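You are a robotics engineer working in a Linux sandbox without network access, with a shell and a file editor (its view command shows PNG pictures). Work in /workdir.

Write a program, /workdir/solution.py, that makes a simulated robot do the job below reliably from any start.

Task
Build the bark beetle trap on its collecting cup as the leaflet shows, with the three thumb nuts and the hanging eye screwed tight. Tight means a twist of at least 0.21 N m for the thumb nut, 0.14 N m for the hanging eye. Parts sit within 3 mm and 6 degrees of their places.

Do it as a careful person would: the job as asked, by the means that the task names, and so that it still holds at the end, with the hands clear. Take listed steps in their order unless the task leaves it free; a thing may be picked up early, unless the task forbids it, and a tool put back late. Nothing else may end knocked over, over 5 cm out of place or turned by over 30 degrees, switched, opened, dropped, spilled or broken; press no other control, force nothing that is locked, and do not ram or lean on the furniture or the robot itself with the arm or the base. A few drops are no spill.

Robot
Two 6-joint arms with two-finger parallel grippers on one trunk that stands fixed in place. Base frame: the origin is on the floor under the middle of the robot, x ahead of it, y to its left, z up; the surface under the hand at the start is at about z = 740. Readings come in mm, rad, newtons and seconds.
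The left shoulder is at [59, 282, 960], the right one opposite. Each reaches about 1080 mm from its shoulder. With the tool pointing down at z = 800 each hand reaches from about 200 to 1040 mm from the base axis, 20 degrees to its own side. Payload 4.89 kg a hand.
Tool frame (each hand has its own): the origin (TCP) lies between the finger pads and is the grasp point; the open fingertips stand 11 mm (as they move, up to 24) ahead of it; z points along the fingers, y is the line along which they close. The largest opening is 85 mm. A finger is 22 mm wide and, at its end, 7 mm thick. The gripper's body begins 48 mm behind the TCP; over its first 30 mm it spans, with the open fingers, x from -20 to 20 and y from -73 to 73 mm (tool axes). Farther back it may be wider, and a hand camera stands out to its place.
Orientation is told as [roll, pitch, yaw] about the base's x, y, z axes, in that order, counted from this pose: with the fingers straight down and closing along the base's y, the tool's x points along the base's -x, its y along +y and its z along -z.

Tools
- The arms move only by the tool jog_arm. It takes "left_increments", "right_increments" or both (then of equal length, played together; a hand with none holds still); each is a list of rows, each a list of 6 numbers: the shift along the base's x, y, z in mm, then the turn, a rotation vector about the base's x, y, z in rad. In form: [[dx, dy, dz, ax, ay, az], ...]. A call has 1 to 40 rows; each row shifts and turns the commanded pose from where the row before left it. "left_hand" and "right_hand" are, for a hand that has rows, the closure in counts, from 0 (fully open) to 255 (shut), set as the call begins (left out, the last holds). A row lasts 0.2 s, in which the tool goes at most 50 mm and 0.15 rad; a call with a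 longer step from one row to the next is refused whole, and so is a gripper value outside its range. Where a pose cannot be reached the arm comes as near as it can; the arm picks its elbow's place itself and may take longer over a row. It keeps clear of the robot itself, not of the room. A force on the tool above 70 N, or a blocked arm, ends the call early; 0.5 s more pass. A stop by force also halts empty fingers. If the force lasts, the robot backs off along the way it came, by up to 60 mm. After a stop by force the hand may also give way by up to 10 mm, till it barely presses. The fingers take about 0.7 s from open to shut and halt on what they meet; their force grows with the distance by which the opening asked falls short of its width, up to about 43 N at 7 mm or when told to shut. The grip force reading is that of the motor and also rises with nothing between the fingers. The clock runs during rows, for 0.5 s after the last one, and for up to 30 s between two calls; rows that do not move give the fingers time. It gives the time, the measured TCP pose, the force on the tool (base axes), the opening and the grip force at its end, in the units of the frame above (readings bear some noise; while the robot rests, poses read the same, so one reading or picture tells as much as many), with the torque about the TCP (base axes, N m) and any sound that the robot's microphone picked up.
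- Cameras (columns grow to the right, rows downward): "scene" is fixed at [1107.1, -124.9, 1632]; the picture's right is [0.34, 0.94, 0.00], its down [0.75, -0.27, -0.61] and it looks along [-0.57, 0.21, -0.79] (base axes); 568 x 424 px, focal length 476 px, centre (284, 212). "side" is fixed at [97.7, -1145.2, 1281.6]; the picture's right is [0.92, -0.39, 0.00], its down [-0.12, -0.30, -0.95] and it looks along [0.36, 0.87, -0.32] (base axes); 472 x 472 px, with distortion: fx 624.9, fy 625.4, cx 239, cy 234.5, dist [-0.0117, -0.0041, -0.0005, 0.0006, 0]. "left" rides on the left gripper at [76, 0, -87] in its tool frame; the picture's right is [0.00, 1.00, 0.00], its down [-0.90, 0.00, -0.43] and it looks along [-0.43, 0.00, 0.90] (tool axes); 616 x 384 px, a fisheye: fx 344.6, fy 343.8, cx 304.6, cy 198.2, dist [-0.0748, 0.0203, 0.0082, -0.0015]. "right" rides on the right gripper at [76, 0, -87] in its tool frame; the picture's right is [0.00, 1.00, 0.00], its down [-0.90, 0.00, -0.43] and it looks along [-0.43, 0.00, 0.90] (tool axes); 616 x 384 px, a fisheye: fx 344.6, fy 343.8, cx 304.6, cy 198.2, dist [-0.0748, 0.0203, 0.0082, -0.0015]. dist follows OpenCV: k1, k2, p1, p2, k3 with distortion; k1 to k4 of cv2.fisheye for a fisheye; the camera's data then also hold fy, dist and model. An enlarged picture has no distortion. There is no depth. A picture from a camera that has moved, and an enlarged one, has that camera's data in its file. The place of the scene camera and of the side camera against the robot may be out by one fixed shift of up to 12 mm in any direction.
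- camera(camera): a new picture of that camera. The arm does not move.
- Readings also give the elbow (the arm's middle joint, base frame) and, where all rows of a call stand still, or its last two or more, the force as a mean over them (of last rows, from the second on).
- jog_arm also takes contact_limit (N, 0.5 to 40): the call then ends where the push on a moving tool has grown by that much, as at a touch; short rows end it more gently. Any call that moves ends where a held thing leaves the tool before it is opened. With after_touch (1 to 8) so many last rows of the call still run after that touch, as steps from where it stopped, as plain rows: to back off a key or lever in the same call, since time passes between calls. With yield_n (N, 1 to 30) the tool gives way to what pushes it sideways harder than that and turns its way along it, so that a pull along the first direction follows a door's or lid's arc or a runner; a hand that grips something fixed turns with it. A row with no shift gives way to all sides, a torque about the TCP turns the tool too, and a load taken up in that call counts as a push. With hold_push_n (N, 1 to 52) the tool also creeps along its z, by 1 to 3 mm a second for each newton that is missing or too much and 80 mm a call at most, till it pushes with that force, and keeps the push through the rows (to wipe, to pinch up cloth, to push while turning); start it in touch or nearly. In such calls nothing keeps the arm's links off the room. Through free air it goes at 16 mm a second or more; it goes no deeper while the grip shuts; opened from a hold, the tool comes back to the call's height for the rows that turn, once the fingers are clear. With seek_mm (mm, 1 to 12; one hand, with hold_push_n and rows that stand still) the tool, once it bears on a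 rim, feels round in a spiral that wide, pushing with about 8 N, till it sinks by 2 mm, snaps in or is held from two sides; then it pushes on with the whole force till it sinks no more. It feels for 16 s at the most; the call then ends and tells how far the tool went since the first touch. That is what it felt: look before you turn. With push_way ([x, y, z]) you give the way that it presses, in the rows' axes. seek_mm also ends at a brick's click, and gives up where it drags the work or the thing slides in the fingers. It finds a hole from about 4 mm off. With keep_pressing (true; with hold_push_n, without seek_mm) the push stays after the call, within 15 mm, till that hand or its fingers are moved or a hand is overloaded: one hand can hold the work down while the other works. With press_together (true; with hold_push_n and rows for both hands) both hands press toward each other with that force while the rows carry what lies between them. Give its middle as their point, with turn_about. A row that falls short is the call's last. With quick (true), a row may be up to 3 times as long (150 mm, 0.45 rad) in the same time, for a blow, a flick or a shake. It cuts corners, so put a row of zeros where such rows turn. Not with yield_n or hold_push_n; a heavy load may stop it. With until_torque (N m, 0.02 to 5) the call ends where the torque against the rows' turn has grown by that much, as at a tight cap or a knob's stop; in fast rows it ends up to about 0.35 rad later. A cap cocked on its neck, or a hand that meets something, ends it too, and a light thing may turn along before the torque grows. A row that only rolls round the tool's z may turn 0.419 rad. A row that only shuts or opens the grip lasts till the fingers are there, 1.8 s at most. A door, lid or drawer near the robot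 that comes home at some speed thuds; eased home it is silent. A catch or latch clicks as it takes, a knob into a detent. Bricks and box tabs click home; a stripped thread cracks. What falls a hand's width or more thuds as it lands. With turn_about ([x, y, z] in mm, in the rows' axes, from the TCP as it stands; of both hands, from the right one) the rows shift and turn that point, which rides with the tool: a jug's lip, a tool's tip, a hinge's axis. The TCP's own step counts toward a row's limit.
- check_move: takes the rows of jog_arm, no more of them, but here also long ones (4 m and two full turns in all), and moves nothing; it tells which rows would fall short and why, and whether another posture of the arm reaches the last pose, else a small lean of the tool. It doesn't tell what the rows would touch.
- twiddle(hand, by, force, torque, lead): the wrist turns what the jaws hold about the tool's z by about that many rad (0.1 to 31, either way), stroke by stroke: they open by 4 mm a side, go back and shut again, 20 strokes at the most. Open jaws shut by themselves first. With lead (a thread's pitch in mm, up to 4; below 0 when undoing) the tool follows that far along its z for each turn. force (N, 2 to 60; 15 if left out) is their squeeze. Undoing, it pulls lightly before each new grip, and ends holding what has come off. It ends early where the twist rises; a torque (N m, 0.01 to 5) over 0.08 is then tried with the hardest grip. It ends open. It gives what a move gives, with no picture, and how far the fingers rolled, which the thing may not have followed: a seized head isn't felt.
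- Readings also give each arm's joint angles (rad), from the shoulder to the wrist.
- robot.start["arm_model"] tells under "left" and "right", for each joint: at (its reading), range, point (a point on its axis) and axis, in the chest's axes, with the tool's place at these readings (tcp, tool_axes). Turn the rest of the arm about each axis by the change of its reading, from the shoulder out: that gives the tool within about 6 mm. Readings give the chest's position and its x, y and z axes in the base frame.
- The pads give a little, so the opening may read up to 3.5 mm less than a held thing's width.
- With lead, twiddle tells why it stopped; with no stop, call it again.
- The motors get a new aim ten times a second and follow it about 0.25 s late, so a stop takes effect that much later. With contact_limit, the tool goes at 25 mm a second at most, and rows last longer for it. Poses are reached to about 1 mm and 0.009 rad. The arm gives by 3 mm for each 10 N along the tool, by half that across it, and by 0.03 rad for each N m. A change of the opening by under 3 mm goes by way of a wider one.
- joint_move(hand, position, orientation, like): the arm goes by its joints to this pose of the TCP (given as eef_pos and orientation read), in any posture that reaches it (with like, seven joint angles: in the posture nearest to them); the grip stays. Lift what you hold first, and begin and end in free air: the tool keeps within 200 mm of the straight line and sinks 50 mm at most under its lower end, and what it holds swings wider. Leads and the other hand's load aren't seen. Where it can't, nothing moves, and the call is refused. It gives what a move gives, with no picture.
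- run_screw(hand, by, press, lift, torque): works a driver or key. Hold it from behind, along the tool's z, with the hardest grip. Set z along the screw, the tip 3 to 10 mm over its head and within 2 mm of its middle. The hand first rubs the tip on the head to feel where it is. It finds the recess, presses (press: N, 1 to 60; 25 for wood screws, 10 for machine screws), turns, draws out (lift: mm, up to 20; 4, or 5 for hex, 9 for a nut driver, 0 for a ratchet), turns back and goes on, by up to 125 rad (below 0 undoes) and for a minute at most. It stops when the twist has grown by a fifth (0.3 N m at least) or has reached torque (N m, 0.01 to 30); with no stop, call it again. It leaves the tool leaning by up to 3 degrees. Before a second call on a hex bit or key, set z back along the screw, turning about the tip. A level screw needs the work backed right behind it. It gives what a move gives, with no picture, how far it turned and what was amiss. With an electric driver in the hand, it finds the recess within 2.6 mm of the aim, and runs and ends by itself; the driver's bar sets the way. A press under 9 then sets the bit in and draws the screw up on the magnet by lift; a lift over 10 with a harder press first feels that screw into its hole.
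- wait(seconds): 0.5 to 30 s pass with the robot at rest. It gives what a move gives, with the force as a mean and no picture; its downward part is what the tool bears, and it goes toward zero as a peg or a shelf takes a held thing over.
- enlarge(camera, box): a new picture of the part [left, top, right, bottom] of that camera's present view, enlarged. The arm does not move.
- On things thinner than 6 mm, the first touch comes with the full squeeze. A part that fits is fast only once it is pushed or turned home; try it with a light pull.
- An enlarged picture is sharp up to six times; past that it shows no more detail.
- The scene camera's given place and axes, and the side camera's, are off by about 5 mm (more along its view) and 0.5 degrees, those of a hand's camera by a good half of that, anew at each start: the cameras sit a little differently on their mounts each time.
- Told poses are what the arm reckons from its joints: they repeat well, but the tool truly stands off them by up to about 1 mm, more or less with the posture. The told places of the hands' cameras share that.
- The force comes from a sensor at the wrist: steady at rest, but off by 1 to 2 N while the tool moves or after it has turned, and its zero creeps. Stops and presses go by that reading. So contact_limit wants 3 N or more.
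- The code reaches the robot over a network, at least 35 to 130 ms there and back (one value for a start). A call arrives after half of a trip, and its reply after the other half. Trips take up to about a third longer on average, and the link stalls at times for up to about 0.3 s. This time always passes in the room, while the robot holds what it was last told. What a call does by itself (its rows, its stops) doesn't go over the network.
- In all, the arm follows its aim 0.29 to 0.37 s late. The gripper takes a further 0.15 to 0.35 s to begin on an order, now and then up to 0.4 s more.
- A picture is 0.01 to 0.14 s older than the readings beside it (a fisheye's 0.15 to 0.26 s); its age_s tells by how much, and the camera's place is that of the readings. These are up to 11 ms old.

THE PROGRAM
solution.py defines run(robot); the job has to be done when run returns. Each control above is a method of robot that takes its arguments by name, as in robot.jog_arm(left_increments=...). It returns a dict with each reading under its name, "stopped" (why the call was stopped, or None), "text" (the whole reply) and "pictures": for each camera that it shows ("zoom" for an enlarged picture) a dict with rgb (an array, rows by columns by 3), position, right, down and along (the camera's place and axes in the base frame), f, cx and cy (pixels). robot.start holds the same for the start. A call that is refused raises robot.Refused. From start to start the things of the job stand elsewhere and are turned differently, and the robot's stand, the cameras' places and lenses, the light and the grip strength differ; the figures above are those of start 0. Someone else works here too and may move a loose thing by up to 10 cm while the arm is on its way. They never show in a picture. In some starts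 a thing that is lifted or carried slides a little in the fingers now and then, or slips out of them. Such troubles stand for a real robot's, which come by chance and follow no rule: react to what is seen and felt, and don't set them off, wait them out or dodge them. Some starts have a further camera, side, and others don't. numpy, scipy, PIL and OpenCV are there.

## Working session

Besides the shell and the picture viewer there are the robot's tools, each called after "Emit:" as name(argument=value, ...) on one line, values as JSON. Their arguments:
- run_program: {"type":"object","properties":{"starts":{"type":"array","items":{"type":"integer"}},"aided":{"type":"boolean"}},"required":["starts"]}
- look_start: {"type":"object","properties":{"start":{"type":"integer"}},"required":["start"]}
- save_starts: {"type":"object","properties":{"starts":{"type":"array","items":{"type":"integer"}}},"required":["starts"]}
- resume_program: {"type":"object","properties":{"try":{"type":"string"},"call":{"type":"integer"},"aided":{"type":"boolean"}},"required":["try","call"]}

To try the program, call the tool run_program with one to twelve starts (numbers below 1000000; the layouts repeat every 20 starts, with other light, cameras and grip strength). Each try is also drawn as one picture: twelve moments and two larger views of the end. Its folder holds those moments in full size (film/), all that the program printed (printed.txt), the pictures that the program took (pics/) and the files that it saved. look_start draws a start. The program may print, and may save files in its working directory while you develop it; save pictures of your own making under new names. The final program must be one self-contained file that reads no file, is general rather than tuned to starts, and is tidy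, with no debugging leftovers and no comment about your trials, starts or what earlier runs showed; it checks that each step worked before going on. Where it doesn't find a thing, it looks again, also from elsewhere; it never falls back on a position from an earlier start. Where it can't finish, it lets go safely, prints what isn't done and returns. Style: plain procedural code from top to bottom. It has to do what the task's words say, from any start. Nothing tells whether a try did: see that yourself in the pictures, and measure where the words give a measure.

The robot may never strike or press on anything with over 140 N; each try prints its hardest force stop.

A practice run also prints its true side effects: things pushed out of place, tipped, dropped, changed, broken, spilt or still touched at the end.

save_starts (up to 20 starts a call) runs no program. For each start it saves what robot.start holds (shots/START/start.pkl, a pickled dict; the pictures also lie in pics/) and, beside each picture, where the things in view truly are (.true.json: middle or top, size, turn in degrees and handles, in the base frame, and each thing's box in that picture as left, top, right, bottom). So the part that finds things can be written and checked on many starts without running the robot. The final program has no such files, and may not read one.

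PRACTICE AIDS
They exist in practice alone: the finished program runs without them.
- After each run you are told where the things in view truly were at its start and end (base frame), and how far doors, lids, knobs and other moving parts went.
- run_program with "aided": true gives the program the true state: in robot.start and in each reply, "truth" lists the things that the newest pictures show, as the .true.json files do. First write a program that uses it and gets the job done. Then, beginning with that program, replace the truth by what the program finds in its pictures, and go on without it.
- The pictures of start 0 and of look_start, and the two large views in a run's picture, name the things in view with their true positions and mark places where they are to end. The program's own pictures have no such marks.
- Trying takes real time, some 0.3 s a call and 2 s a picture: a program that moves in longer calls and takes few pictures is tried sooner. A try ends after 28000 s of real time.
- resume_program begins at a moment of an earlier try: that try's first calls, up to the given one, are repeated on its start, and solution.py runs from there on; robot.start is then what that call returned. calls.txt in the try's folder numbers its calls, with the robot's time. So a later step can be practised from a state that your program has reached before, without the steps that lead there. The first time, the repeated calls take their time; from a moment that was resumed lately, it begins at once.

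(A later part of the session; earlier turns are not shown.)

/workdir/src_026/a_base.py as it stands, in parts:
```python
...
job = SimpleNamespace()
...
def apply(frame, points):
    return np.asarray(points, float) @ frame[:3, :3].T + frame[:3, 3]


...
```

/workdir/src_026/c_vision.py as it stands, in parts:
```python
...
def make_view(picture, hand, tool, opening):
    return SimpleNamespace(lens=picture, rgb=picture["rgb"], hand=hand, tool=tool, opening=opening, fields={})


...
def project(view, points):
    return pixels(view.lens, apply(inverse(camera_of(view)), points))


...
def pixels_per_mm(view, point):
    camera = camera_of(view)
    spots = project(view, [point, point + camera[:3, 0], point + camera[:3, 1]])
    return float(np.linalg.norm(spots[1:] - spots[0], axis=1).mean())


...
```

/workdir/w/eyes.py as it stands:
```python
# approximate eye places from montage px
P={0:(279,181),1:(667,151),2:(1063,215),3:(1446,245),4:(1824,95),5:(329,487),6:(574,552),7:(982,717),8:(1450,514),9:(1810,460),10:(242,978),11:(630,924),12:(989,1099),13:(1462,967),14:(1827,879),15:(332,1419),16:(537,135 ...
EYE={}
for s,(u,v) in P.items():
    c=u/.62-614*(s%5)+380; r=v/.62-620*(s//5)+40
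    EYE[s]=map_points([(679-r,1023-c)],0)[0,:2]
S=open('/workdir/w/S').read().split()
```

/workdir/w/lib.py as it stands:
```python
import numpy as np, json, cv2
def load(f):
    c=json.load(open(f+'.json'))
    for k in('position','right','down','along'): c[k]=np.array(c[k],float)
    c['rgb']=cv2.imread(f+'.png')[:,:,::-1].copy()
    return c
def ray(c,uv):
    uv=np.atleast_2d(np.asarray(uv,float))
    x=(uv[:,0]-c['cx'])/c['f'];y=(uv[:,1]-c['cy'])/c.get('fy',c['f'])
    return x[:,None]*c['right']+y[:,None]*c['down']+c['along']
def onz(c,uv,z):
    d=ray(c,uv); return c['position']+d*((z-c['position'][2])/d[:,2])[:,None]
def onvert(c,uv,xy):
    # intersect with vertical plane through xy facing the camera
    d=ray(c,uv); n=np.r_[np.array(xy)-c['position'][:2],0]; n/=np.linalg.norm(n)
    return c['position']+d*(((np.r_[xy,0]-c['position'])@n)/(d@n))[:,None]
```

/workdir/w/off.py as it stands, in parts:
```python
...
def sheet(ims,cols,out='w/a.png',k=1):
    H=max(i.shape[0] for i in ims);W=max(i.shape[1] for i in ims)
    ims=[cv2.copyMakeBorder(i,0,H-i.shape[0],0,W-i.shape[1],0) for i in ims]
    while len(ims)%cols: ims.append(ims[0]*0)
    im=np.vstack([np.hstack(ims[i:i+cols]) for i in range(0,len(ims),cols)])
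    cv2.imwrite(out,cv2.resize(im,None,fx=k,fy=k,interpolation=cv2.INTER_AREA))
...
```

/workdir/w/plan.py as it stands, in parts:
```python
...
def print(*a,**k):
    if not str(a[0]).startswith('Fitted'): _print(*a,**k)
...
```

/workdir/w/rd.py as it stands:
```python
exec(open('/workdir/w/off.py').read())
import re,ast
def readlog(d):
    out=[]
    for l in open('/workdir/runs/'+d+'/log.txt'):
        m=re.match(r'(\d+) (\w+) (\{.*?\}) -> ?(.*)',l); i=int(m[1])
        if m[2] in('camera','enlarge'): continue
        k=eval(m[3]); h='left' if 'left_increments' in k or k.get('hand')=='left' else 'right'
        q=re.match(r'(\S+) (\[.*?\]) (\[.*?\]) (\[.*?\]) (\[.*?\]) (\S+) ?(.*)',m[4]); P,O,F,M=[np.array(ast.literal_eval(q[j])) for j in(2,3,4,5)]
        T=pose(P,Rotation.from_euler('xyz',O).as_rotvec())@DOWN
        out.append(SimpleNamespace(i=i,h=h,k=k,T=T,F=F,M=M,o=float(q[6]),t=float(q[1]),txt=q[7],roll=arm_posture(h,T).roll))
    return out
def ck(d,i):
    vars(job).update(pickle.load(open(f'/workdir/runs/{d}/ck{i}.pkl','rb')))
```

```bash
cd /workdir && cat src/h_screw.py; cat w/spy.py w/full.py w/drop.py; cat w/mock.py
```

```text
# ---------------------------------------------------------------- screwing

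# The turn after which the fingers fit the part again, and the opening with which they pass round it.
PERIOD = {"nut": np.pi / 6, "eye": np.pi}
PASSING = {"nut": 42.0, "eye": 52.0}
# How far the hand bears down as it turns. On the eye this keeps the trap from spinning on the table.
BEARING = {"nut": 0.7, "eye": 1.8}
FAST_ROLL = 0.41


def roll(hand, angle, step, opening=None, sink=0.0, **options):
    """Sets the fingers, sinks and rolls the wrist; tells whether it got to the end."""
    count = int(abs(angle) / step) + 1
    rows = [REST] * (opening is not None) + [[0, 0, -sink, 0, 0, 0]] * (sink > 0)
    return play(hand, rows + [[0, 0, 0, *(job.aim[hand][:3, 2] * angle / count).tolist()]] * count, opening, **options)


def centre_on(part):
    """Measures the nut or the eye between the open fingers and centres the upright hand on it."""
    hand = part.hand
    part.frame[:3, :3] = levelled(job.aim[hand] @ DOWN)[:3, :3]
    view = look(hand, apply(part.frame, SKINS[part.kind]), 14)
    for shift in (1.5, 6.0):
        frame, agreeing = fit(view, CLOSE_SHAPES[part.kind], part.frame, (shift, shift, 2, 0.01, 0.01, 0.2))
        if agreeing > 0.5:
            part.frame[:3, 3] = frame[:3, 3]
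            if not feel_towards(hand, aim_for(hand, part.frame @ grips(part, 0.0)[0])):
                raise Setback(f"the fingers met something beside the {NAME[part.kind]}")
            return
    raise Setback(f"the {NAME[part.kind]} is not seen on its thread")


def stroke(part, near_seat):
    """Turns the part as far as the wrist goes; tells whether it has become snug on the way.
    Near the seat it goes in pieces, so that the sensor's drift cannot hide the rising twist."""
    hand, kind = part.hand, part.kind
    angle, zero = 2.9 - wrist_roll(hand), twist_felt(hand)
    pieces = 1 + near_seat * int(np.ptp(drift_ahead(hand, angle)) / 0.04)
    step = FAST_ROLL if kind == "nut" and not near_seat else 0.22
    for piece in range(pieces):
        grip = (None, 0.0) if piece else (GRIP[kind][0] - 3.5, BEARING[kind])
        limit = (0.1 if near_seat else 0.13) + drift_ahead(hand, angle / pieces).max()
        if not roll(hand, angle / pieces, step, *grip, until_torque=limit) or twist_felt(hand) > zero + 0.1:
            return True
    return False


def tighten(part):
    """Turns in small steps with the hardest grip; tells whether the twist has risen safely over the tight one."""
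    hand, kind = part.hand, part.kind
    zero = twist_felt(hand)
    roll(hand, 0.02, 0.1, 0, BEARING[kind] * (1.5 if kind == "eye" else 0.5))
    twists = []
    while len(twists) < 4 or max(twists) > 0.06 and len(twists) < 20:
        roll(hand, 0.045, 0.1)
        twists.append(twist_felt(hand) - zero)
        if sum(twist > TIGHT[kind] + 0.025 for twist in twists) > (1 if max(twists[-2:]) > TIGHT[kind] + 0.075 else 4):
            print(f"The {NAME[kind]} is tight at {max(twists):.2f} N m.")
            return True
    return False


def screw_down(part, seat):
    """Runs a nut or the eye down its thread, stroke by stroke, and tightens it."""
    kind, part.frame = part.kind, levelled(part.frame)
    ways = {hand: best_pickup(hand, part, grips(part, 0.0)[0], job.fixtures) for hand in HANDS}
    hand = part.hand = min(HANDS, key=lambda hand: min(ways[hand][0], 100) + 50 * (hand != part.hand))
    travel(hand, up(HEIGHT[kind] - GRIP[kind][1] + 4) @ ways[hand][1], opening=PASSING[kind])
    snug, heights = False, [np.inf] * 5
    for _ in range(36):
        roll(hand, -PERIOD[kind] * int((wrist_roll(hand) + 2.95) / PERIOD[kind]), FAST_ROLL, PASSING[kind])
        centre_on(part)
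        heights.append((part.frame - job.cup.frame @ seat)[2, 3])
        near_seat = heights[-1] < 2.2
        if near_seat and (snug or heights[-1] > heights[-3] - 0.3):
            if tighten(part):
                part.seat = seat
                set_fingers(hand, PASSING[kind])
                return rise(hand)
            snug, heights = False, [np.inf] * 5
        elif heights[-1] > heights[-5] - 0.5:
            break
        else:
            snug = stroke(part, near_seat)
    raise Setback(f"the {NAME[kind]} does not run down its thread")


# ---------------------------------------------------------------- the whole job

def leaflet_steps():
    """The parts in the leaflet's order, each with its seat in the cup's frame."""
    steps, level = [("sieve", up(7.5))], SLEEVE_TOP
    for kind in ("funnel", "short", "funnel", "short", "funnel", "holder", "long", "roof", "nut"):
        if kind in LARGE:
            steps.append((kind, up(level - LUG_BOTTOM * (kind == "funnel"))))
        else:
            steps += [(kind, pose((x, y, level))) for x, y in ROD_XY]
        if kind == "holder":
            steps.append(("vial", up(level + PLATE)))
        if kind == "nut":
            steps.append(("eye", up(level - PLATE + BOSS_TOP)))
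        level += PLATE if kind in LARGE else HEIGHT[kind]
    return steps


def take_stock():
    """Maps the table, sets the hands' cameras right on the cup and finds the parts."""
    views = survey_views()
    map_table(views)
    recognise(views, ["cup"])
    for hand in HANDS:
        persist(calibrate, hand)
    map_table(views)
    recognise(views, COUNT)


def install(kind, seat):
    part = fetch(kind, up(THREAD.get(kind, 0.0)) @ seat)
    if kind in THREAD:
        screw_down(part, seat)
    job.fitted.append(part)
    print(f"Fitted: {NAME[kind]}.")


def free_hands():
    """Puts down what is still held, lets go of what is gripped and lifts both hands clear."""
    part = job.held
    if part and part is not job.cup and job.reading[part.hand + "_opening"] > 1.0:
        places = [part.frame] * stands(part) + free_places(part.kind, job.cup.frame)
        set_down(next((place for place in places if delivery_of_held(place)[0] < np.inf), part.frame))
    elif part:
        release()
    for hand in HANDS:
        if job.reading[hand + "_grasp_force"] > 3:
            set_fingers(hand, job.reading[hand + "_opening"] + FINGER_ROOM)
        rise(hand)


def persist(action, *arguments):
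    """Does the action; after a setback it frees the hands, looks at the trap afresh and begins again.
    It notes how an empty hand stood at a setback, so that it comes turned another way next time."""
    for attempt in range(8):
        try:
            if attempt:
                free_hands()
            if attempt and action is install:
                find_trap(nearer_hand(job.cup.frame[:3, 3]))
            return action(*arguments)
        except (Setback, job.robot.Refused) as setback:
            print(f"Setback: {setback}.")
            job.balked += [tool for tool in job.aim.values() if tool[2, 3] < TRAVEL_Z - 5 and not job.held]
    raise GiveUp()


def withdraw():
    free_hands()
    for hand in HANDS:
        park(hand)


def run(robot):
    begin(robot)
    steps = leaflet_steps()
    try:
        persist(take_stock)
        for kind, seat in steps:
            persist(install, kind, seat)
        print("The trap is built.")
    except GiveUp:
        print("Not done: " + ", ".join(NAME[kind] for kind, _ in steps[len(job.fitted):]) + ".")
    try:
        persist(withdraw)
    except GiveUp:
        print("The hands could not be drawn back.")
import pickle, time, traceback
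np.set_printoptions(precision=2,suppress=True,linewidth=200)
class Spy:
    def __init__(s,r): s.r=r; s.start=r.start; s.Refused=r.Refused; s.n=0; s.f=open('log.txt','w')
    def __getattr__(s,name):
        def call(**k):
            s.n+=1
            o=getattr(s.r,name)(**k)
            h=k.get('hand') or k.get('camera') or ('left' if 'left_increments' in k else 'right')
            kk={a:((len(b),np.sum(b,0).round(2).tolist()) if a.endswith('increments') else b) for a,b in k.items()}
            txt=' '.join(l for l in o['text'].split('\n') if not l.startswith(('left_','right_','chest','time')))
            print(s.n,name,kk,'->',*([o.get('time')]+[o.get(h+'_'+q) for q in('eef_pos','orientation','ft_force','moment','opening')] if name not in('camera','enlarge') else []),txt[:400] if name not in('camera','enlarge') else '',file=s.f,flush=True)
            return o
        return call
def keep(views,name):
    pickle.dump([(v.lens,v.hand,v.tool,v.opening) for v in views],open(name+'.pkl','wb'))
_fit=fit; NF=[0]
def fit(views,form,frame,freedom,screens=(),pivot=None,near=False):
    r=_fit(views,form,frame,freedom,screens,pivot,near); NF[0]+=1
    who=traceback.extract_stack()[-2].name; v=views
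    name=f'fit{job.robot.n:03d}_{NF[0]:03d}_{who}'
    P=pose(frame[:3,3]) if pivot is None else pivot
    print(' ',name,f'{r[1]:.2f}',step_between(np.eye(4),inverse(P)@r[0]@inverse(frame)@P)*(1,1,1,1e3,1e3,1e3))
    pickle.dump(((v.lens,v.hand,v.tool,v.opening),form,frame,freedom,screens,pivot,dict(job.mount),r),open(name+'.pkl','wb'))
    return r
def checkpoint(i):
    print('checkpoint',i,'call',job.robot.n,'t',job.reading['time'],'cpu',round(time.process_time()))
    d={k:v for k,v in vars(job).items() if k not in('robot','candidates','lens','reading')}
    d['lens']={h:dict(job.lens[h],rgb=job.lens[h]['rgb'][...,:0]) for h in HANDS}; d['step']=i; d['calls']=job.robot.n
    d['reading']={k:v for k,v in job.reading.items() if k!='pictures'}
    pickle.dump(d,open(f'ck{i}.pkl','wb'))
def restore(robot,text):
    import zlib,base64
    vars(job).update(pickle.loads(zlib.decompress(base64.b64decode(text)))); job.robot=Spy(robot); job.robot.n=job.calls; job.inland = cv2.distanceTransform(np.pad(np.uint8(job.table), 1), cv2.DIST_L2, 5)[1:-1, 1:-1] * MAP_CELL
CK=None
_begin,_install,_stock,_steps,_screw,_persist,_survey,_recognise=begin,install,take_stock,leaflet_steps,screw_down,persist,survey_views,recognise
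_print=print; T0=time.time()
def print(*a,**k):
    if 'file' in k: return _print(*a,**k)
    with open('trace.txt','a') as f: _print(*a,*([] if a[0]==' ' else ['call',job.robot.n]),file=f)
    if a[0].startswith(('Setback','Not','The')): _print(job.robot.n,*[str(x)[:110] for x in a])
def begin(robot):
    restore(robot,CK) if CK else _begin(Spy(robot))
def take_stock():
    if not CK: _stock(); print('drift',job.drift)
def install(kind,seat):
    print('install',kind,'real',round(time.time()-T0)); _install(kind,seat)
NSTEP=[0]
def persist(action,*a):
    if action is install:
        NSTEP[0]+=1
        if NSTEP[0]<=len(job.fitted): return
        checkpoint(len(job.fitted))
    return _persist(action,*a)
def recognise(views,kinds,*a):
    keep(views,f'views{job.robot.n:03d}'); old=list(job.parts); checkpoint(f'r{job.robot.n:03d}'); _recognise(views,kinds,*a)
    print('found',*[f'{p.kind}{f"~{lean_of(p.frame):.2f}"*(not stands(p))}({middle_of(p)[0]:.0f},{middle_of(p)[1]:.0f}){p.score:.2f}' for p in job.parts if not any(p is o for o in old)])
_put,_pt=put,plan_transfer
D=SimpleNamespace(left=0,old=[],out=[])
def plan_transfer(part,*a):
    return SimpleNamespace(cost=np.inf) if any(o.kind==part.kind and apart(o.frame,part.frame)<6 for o in D.old) else _pt(part,*a)
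_sa=shift_aside
def shift_aside(part,onward):
    new=[p for p in job.parts if p.kind==part.kind and not any(apart(o.frame,p.frame)<6 for o in D.old)]
    return _sa(new[0] if D.old and new else part,onward)
_grasp=grasp
def grasp(plan):
    _grasp(plan); D.out.append(f'g{lean_of(plan.part.frame):.2f}')
def put(seat):
    p=job.held; h=p.hand
    if not D.left:
        if p.kind=='funnel': return _put(seat)
        free_hands(); return p
    rise(h); ok=measure_hold(p)
    D.left-=1; D.old=[o for o in job.parts if o.kind==p.kind]
    tilt=RNG.uniform(.3,.7)*(D.left%2==0); a=RNG.uniform(0,6.28); share=RNG.choice([0,0,.35]); z=TRAVEL_Z-RNG.uniform(0,170)*(share==0)
    t=stepped(at_height(job.aim[h],TRAVEL_Z),np.r_[share*(job.cup.frame-job.aim[h])[:2,3],0,tilt*np.cos(a),tilt*np.sin(a),0])
    t=within_reach(h,t)
    while z<TRAVEL_Z and clearance(h,at_height(t,z),60,obstacles())<40: z+=20
    travel(h,at_height(t,z)); D.out.append(f'drop@{job.robot.n}(z{z-TABLE:.0f},t{tilt:.1f},s{share})'); print('drop',p.kind,D.out[-1])
    release(); raise Setback('X')
_p2=print
def print(*a,**k):
    if 'file' not in k and a[0].startswith('Setback'):
        if 'X' not in a[0]: D.out.append(f'<{job.robot.n} {a[0][13:60]}>')
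        a=('s'+a[0],)
    _p2(*a,**k)
def run(robot):
    global RNG
    begin(robot); RNG=np.random.default_rng(int(robot.start['pictures']['scene']['rgb'].sum()))
    persist(take_stock); look_for(COUNT)
    c=job.cup.frame.copy(); persist(bring_cup_near); _print('cup',step_between(c,job.cup.frame),*D.out)
    for kind,n in (('funnel',3),('eye',2),('nut',2),(RNG.choice(['vial','long','short']),1),(RNG.choice(['sieve','holder','roof']),1)):
        D.left,D.old,D.out=n,[],[]; seat=next(s for k,s in _steps() if k==kind); checkpoint(kind)
        for i in range(n+3):
            try:
                free_hands(); p=fetch(kind,seat); D.out.append('OK')
                if kind=='funnel':
                    job.fitted.append(p); c=job.cup.frame.copy(); a=RNG.uniform(0,6.28); set_cup(stepped(c,np.array([95*np.cos(a),95*np.sin(a),0,0,0,.4])))
                    try: find_trap('right'); D.out.append(str(step_between(c,job.cup.frame)))
                    except Setback: D.out.append('trap lost'); set_cup(c); job.parts.append(job.cup)
                break
            except (Setback,robot.Refused) as e:
                print(f'Setback: {e}')
                if 'to be seen' in str(e): break
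        _print(kind,*D.out)
    persist(withdraw)
exec(open('/workdir/w/off.py').read()); exec(open('/workdir/w/eyes.py').read())
class R:
    class Refused(Exception): pass
    def __init__(s):
        s.t={h:tool_pose((470,SIDE[h]*500,1100)) for h in HANDS}; s.o={h:85 for h in HANDS}; s.n=0; s.rows=0; s.m=0; s.p=0
    def rd(s,st=None):
        d={'stopped':st,'time':s.rows*.2}
        for h in HANDS:
            d[h+'_eef_pos']=s.t[h][:3,3].tolist(); d[h+'_orientation']=Rotation.from_matrix((s.t[h]@DOWN)[:3,:3]).as_euler('xyz').tolist()
            d[h+'_opening']=s.o[h]; d[h+'_joint angles']=[-SIDE[h]*arm_posture(h,s.t[h]).roll]; d[h+'_grasp_force']=0; d[h+'_moment']=[0,0,s.m]; d[h+'_ft_force']=[0,0,0]
        return d
    def jog_arm(s,**k):
        s.n+=1
        for h in HANDS:
            if h+'_increments' in k:
                rows=np.array(k[h+'_increments']); assert 0<len(rows)<=40; s.rows+=len(rows)+2.5
                for r in rows:
                    assert np.linalg.norm(r[:3])<=50 and (np.linalg.norm(r[3:])<=.15 or not r[:3].any() and np.linalg.norm(r[3:])<.419),r
                    s.t[h]=stepped(s.t[h],r)
                    if not (arm_posture(h,s.t[h]).reaches or abs(arm_posture(h,s.t[h]).roll)>2.89): print('unreach',h,s.t[h][:3,3])
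                if h+'_hand' in k: s.o[h]=max(85*(1-k[h+'_hand']/255),W[0]-1); s.m=0
                elif len(rows)==1: s.m+=.1
        return s.rd('tq' if k.get('until_torque') and s.n%5==0 else None)
W=[0]
def look(hand,points=None,margin=0):
    job.robot.p+=1; return SimpleNamespace(opening=job.reading[hand+'_opening'])
import traceback
def fit(view,form,frame,*a,**k):
    if traceback.extract_stack()[-2].name=='centre_on': return up(-.8)@frame,.8
    return frame,.8
def search(v,f,g,r): return .8,g[0]
def locate(hand,part,reach): W[0]=GRIP[part.kind][0]; job.robot.p+=1; return None,part.frame
def take_stock(): pass
def begin(r): job.robot=r; job.reading=r.rd(); job.aim={h:tool_now(h) for h in HANDS}
for s in map(int,sys.argv[1:]):
    J,C,im,dt=pickle.load(open(S[s]+'/found.pkl','rb')); vars(job).update(J); job.held=None; job.inland = cv2.distanceTransform(np.pad(np.uint8(job.table), 1), cv2.DIST_L2, 5)[1:-1, 1:-1] * MAP_CELL; job.last_seen={}; job.drift={h:[0,0,.03,0] for h in HANDS}; r=R(); run(r); print(s,'calls',r.n,'pics',r.p,'t',r.rows*.2)
```

```bash
cd /workdir && cp -r src src_030 && ls runs | tail -14 && ls runs/030_start157 | grep -v -E '^(fit|ck|views)' && cat w/off.py w/ed.py w/tt.py w/t3.py && df -h . | tail -1
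```

```text
028_start132
029_start132
030_start141
030_start142
030_start145
030_start146
030_start147
030_start148
030_start149
030_start151
030_start153
030_start154
030_start156
030_start157
calls.txt
film
film.png
log.txt
pics
printed.txt
solution.py
trace.txt
import sys,glob,json,time; sys.path.insert(0,'/workdir/w')
from lib import load
exec(''.join(open(f).read() for f in sorted(glob.glob('/workdir/src/[a-y]_*.py'))))
np.set_printoptions(precision=2,suppress=True,linewidth=200)
MOUNT=np.eye(4); MOUNT[:3]=np.array([[0,1,0],[-.9025,0,-.4306],[-.4306,0,.9025],[76.3,0,-86.8]]).T
job.mount={h:MOUNT.copy() for h in HANDS}
def lview(f,hand=None,opening=85):
    p=load(f); hand=hand or f.split('_')[-1]
    v=make_view(p,hand,np.eye(4),opening); v.tool=v.told@inverse(MOUNT); return v
ALLT=json.load(open('/workdir/w/allt.json'))
import pickle
job.balked=[]
job.base={'left':np.array([60,420,960.]),'right':np.array([60,-420,960.])}
def draw(v,items,k=1,spacing=2.5):
    im=cv2.resize(v.rgb[...,::-1],None,fx=k,fy=k,interpolation=cv2.INTER_CUBIC)
    for form,f in items:
        for s in edges_in_view(v,form,f,spacing)[1]: cv2.circle(im,tuple(int(round(16*((x+.5)*k-.5))) for x in s),12,(0,0,255),-1,cv2.LINE_AA,4)
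    return im
def sheet(ims,cols,out='w/a.png',k=1):
    H=max(i.shape[0] for i in ims);W=max(i.shape[1] for i in ims)
    ims=[cv2.copyMakeBorder(i,0,H-i.shape[0],0,W-i.shape[1],0) for i in ims]
    while len(ims)%cols: ims.append(ims[0]*0)
    im=np.vstack([np.hstack(ims[i:i+cols]) for i in range(0,len(ims),cols)])
    cv2.imwrite(out,cv2.resize(im,None,fx=k,fy=k,interpolation=cv2.INTER_AREA))
def lviews(f): return [make_view(*a) for a in pickle.load(open(f,'rb'))]
def sub(f,*pairs):
    s=open('/workdir/'+f).read()
    for a,b in pairs:
        assert a in s,(f,a); s=s.replace(a,b)
    open('/workdir/'+f,'w').write(s)
def redef(f,name,text):
    import re
    s=open('/workdir/'+f).read(); a=s.index('def '+name+'('); m=re.search(r'\n\n\n(?=\S|$)',s[a:]); b=a+m.end()
    open('/workdir/'+f,'w').write(s[:a]+(text.strip('\n')+'\n\n\n' if text.strip() else '')+s[b:])
exec(open('/workdir/w/rd.py').read())
ims=[]
for a in sys.argv[3:]:
    d,n,kind=a.split(':'); d=glob.glob('runs/*'+d)[-1][5:]
    f=[f for f in sorted(glob.glob(f'runs/{d}/views*.pkl')) if int(f[-7:-4])>=int(n)][0]
    ck(d,'r'+f[-7:-4]); views=lviews(f)
    im=np.uint8(top_view(views,TABLE+10).colour)[...,::-1].copy()
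    r,c=map_cells(job.last_seen[kind]); cv2.drawMarker(im,(int(c),int(r)),(0,0,255),0,10)
    x0=int(np.argwhere(job.table)[:,0].min()); x0=max(0,int(map_cells(job.cup.frame[:3,3])[0])-210)
    im=im[x0:x0+400,50:600][::-1,::-1].copy(); cv2.putText(im,a+f' x0={250+1.25*(x0+399):.0f} y0={-580+1.25*599:.0f}',(2,12),0,.5,(0,0,255)); ims.append(im)
sheet(ims,int(sys.argv[1]),k=float(sys.argv[2]))
import sys; A=sys.argv[1:]; sys.argv[1:]=[]
exec(open('/workdir/w/plan.py').read()); 
def ck(d,i):
    vars(job).update(pickle.load(open(f'/workdir/runs/{d}/ck{i}.pkl','rb'))); job.inland = cv2.distanceTransform(np.pad(np.uint8(job.table), 1), cv2.DIST_L2, 5)[1:-1, 1:-1] * MAP_CELL
ck('026_start126',17)
p=[p for p in job.parts if p.kind=='nut'][0]; print(p.frame[:3,3])
c,tool,f=best_pickup('right',p,grips(p,0.0)[0],near_obstacles(p.frame,p)); print(c,tool, clearance('right',tool,40,job.fixtures))
ck('026_start132','r780')
A,form,frame,freedom,screens,pivot,job.mount,r=pickle.load(open(glob.glob('runs/026_start132/fit783*')[0],'rb')); v=make_view(*A)
look=lambda *a:v
p=SimpleNamespace(kind='eye',frame=resting_poses('eye',True,(383,-192),740,1)[0],score=.4); job.parts.append(p)
p.frame=locate('right',p,14)[1]; print(p.frame); t0=time.time()
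try: install(*leaflet_steps()[-1])
except Setback as e: print(e)
print(O,time.time()-t0)
for hd in np.arange(0,6.2,.52):
  for lean in (1.78,):
    ck('026_start132','r780'); O.clear()
    fr=pose((383,-192,747.5),(0,0,hd))@pose(turn=(0,lean,0))@yawed(np.pi/2)@up(-23)
    P=apply(fr,np.vstack([skin([(0,0,11,0,12)],2),hoop_line((29,17.5,0),24)[0]])); rim=job.fixtures[np.abs(job.fixtures[:,1]+192)<10][:,0].min()
    fr=pose((rim-P[:,0].max(),0,0))@fr
    job.parts.append(SimpleNamespace(kind='eye',frame=fr,score=.4)); t0=time.time()
    try: install(*leaflet_steps()[-1])
    except Setback as e: print(e)
    print(round(hd,1),O,round(time.time()-t0))
/dev/vda        252G   36G   46G  45% /
```

View /workdir/runs/030_start157/film.png

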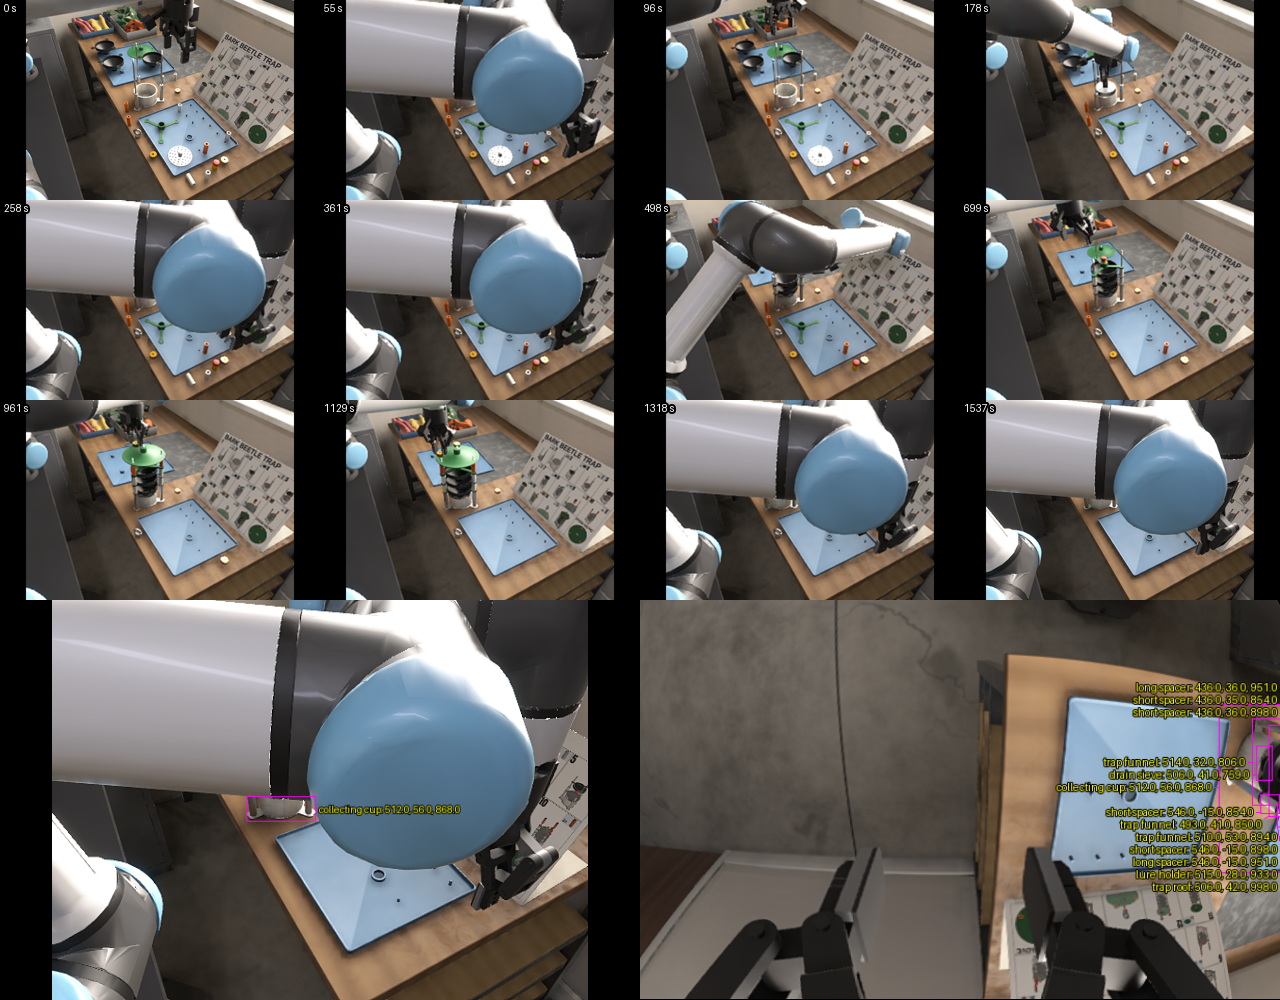

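```bash
cd /workdir && cat w/rd.py w/plan.py w/fv.py; ls -t w | head -12; for s in 62:387 70:181 74:342 100:350 103:514 103:529 107:539 69:305 78:327; do ls runs/*_start${s%:*}/fit${s#*:}_*; done
```

```text
exec(open('/workdir/w/off.py').read())
import re,ast
def readlog(d):
    out=[]
    for l in open('/workdir/runs/'+d+'/log.txt'):
        m=re.match(r'(\d+) (\w+) (\{.*?\}) -> ?(.*)',l); i=int(m[1])
        if m[2] in('camera','enlarge'): continue
        k=eval(m[3]); h='left' if 'left_increments' in k or k.get('hand')=='left' else 'right'
        q=re.match(r'(\S+) (\[.*?\]) (\[.*?\]) (\[.*?\]) (\[.*?\]) (\S+) ?(.*)',m[4]); P,O,F,M=[np.array(ast.literal_eval(q[j])) for j in(2,3,4,5)]
        T=pose(P,Rotation.from_euler('xyz',O).as_rotvec())@DOWN
        out.append(SimpleNamespace(i=i,h=h,k=k,T=T,F=F,M=M,o=float(q[6]),t=float(q[1]),txt=q[7],roll=arm_posture(h,T).roll))
    return out
def ck(d,i):
    vars(job).update(pickle.load(open(f'/workdir/runs/{d}/ck{i}.pkl','rb')))
exec(open('/workdir/w/off.py').read()); exec(open('/workdir/w/eyes.py').read())
O=[]
def grasp(plan):
    p=plan.part; c,tool,_=best_pickup(plan.hand,p,plan.grip,near_obstacles(p.frame,p)); p.hand=plan.hand; p.hold=inverse(plan.grip); forget(p); job.held=p
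    t=lean_of(plan.grip@DOWN)
    O.append(p.kind[:2]+('L' if plan.hand=='left' else '')+(f'~{t:.2f}' if t>.01 else '')+(f'[{c:.1f}]' if c>1.2 else ''))
def set_down(place):
    p=job.held; p.frame=place; job.parts.append(p); job.held=None; O[-1]+='>(%.0f,%.0f)'%tuple(place[:2,3])
def put(seat):
    p=job.held; c,f,h=delivery_of_held(job.cup.frame@seat); p.seat=inverse(job.cup.frame)@f; p.frame=f; job.held=None
    O[-1]+=(f'^{h}' if h else '')+(f'({c-.02*h:.1f})' if c-.02*h>1.2 else ''); return p
def find_trap(h): pass
def inspect(p): pass
def look_for(k): pass
def screw_down(p,s): pass
def bring_cup_near():
    place,way=handy_cup_place()
    if apart(place,job.cup.frame)>5:
        for p in way: shift_aside(p,place@up(ROD_TOP+20))
        pl=plan_transfer(job.cup,place,[0.0])
        if pl.cost==np.inf: O.append('NOCUP'); return
        grasp(pl); O[-1]+='(%.0f,%.0f)'%tuple(job.cup.frame[:2,3]); set_down(place)
_print=print
def print(*a,**k):
    if not str(a[0]).startswith('Fitted'): _print(*a,**k)
def loadj(s):
    J,C,im,dt=pickle.load(open(S[s]+'/found.pkl','rb')); vars(job).update(J); O.clear(); job.inland = cv2.distanceTransform(np.pad(np.uint8(job.table), 1), cv2.DIST_L2, 5)[1:-1, 1:-1] * MAP_CELL; job.last_seen={}
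    job.aim={h:tool_pose((470,SIDE[h]*500,1100)) for h in HANDS}
for s in map(int,sys.argv[1:]):
    loadj(s); t0=time.time()
    try:
        for kind,seat in leaflet_steps(): install(kind,seat)
    except Setback as e: O.append('FAIL '+str(e))
    print(s,f'{time.time()-t0:.0f}s',' '.join(O).replace('0.','.'),flush=True)
exec(open('/workdir/w/off.py').read())
# fv.py cols scale files
ims=[]
for f in sys.argv[3:]:
    a,form,frame,freedom,screens,pivot,job.mount,r=pickle.load(open(f,'rb'))
    im=draw(make_view(*a),[(form,r[0])],spacing=2.5); cv2.putText(im,f.split('/')[-1][3:-4]+f' {r[1]:.2f}',(3,22),0,.8,(0,255,255),2); ims.append(im)
sheet(ims,int(sys.argv[1]),k=float(sys.argv[2]))
mem.txt
a.png
t.py
tw.py
l.py
ck.py
plan.py
t3.py
full.py
p2.txt
p1.txt
mock.py
runs/023_start62/fit387_090_locate.pkl
runs/023_start70/fit181_041_locate.pkl
runs/023_start74/fit342_077_locate.pkl
runs/025_start100/fit350_066_locate.pkl
runs/025_start103/fit514_077_locate.pkl
runs/025_start103/fit529_080_locate.pkl
runs/025_start107/fit539_072_locate.pkl
runs/023_start69/fit305_085_locate.pkl
runs/023_start69/fit305_086_locate.pkl
runs/023_start78/fit327_089_locate.pkl
runs/023_start78/fit327_090_locate.pkl
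```

```bash
cd /workdir && cat > w/t.py <<'EOF'
exec(open('/workdir/w/off.py').read())
fs='023_start62/fit387_090 023_start70/fit181_041 023_start74/fit342_077 025_start100/fit350_066 025_start103/fit514_077 025_start103/fit529_080 025_start107/fit539_072 023_start69/fit305_085 023_start78/fit327_089'.split()
ims=[]
for f in fs:
    a,form,frame,freedom,screens,pivot,job.mount,r=pickle.load(open('runs/'+f+'_locate.pkl','rb')); v=make_view(*a)
    c=project(v,apply(r[0],(0,0,10)))[0]; s=pixels_per_mm(v,r[0][:3,3])
    k=8/s; M=np.array([[k,0,180-k*c[0]],[0,k,180-k*c[1]]]); ims.append(cv2.warpAffine(v.rgb[...,::-1].copy(),M,(360,360),flags=cv2.INTER_CUBIC)); print(f,v.rgb.shape,s)
sheet(ims,3)
EOF
python3 w/t.py
```

```text
023_start62/fit387_090 (616, 616, 3) 9.747055922349404
023_start70/fit181_041 (616, 616, 3) 9.748114494749274
023_start74/fit342_077 (616, 616, 3) 9.494414189786397
025_start100/fit350_066 (616, 616, 3) 9.557091499947092
025_start103/fit514_077 (616, 616, 3) 9.31197876325524
025_start103/fit529_080 (616, 616, 3) 9.390940748766184
025_start107/fit539_072 (616, 616, 3) 9.457723760057974
023_start69/fit305_085 (616, 616, 3) 9.968012179609786
023_start78/fit327_089 (616, 616, 3) 9.94029855435673
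```

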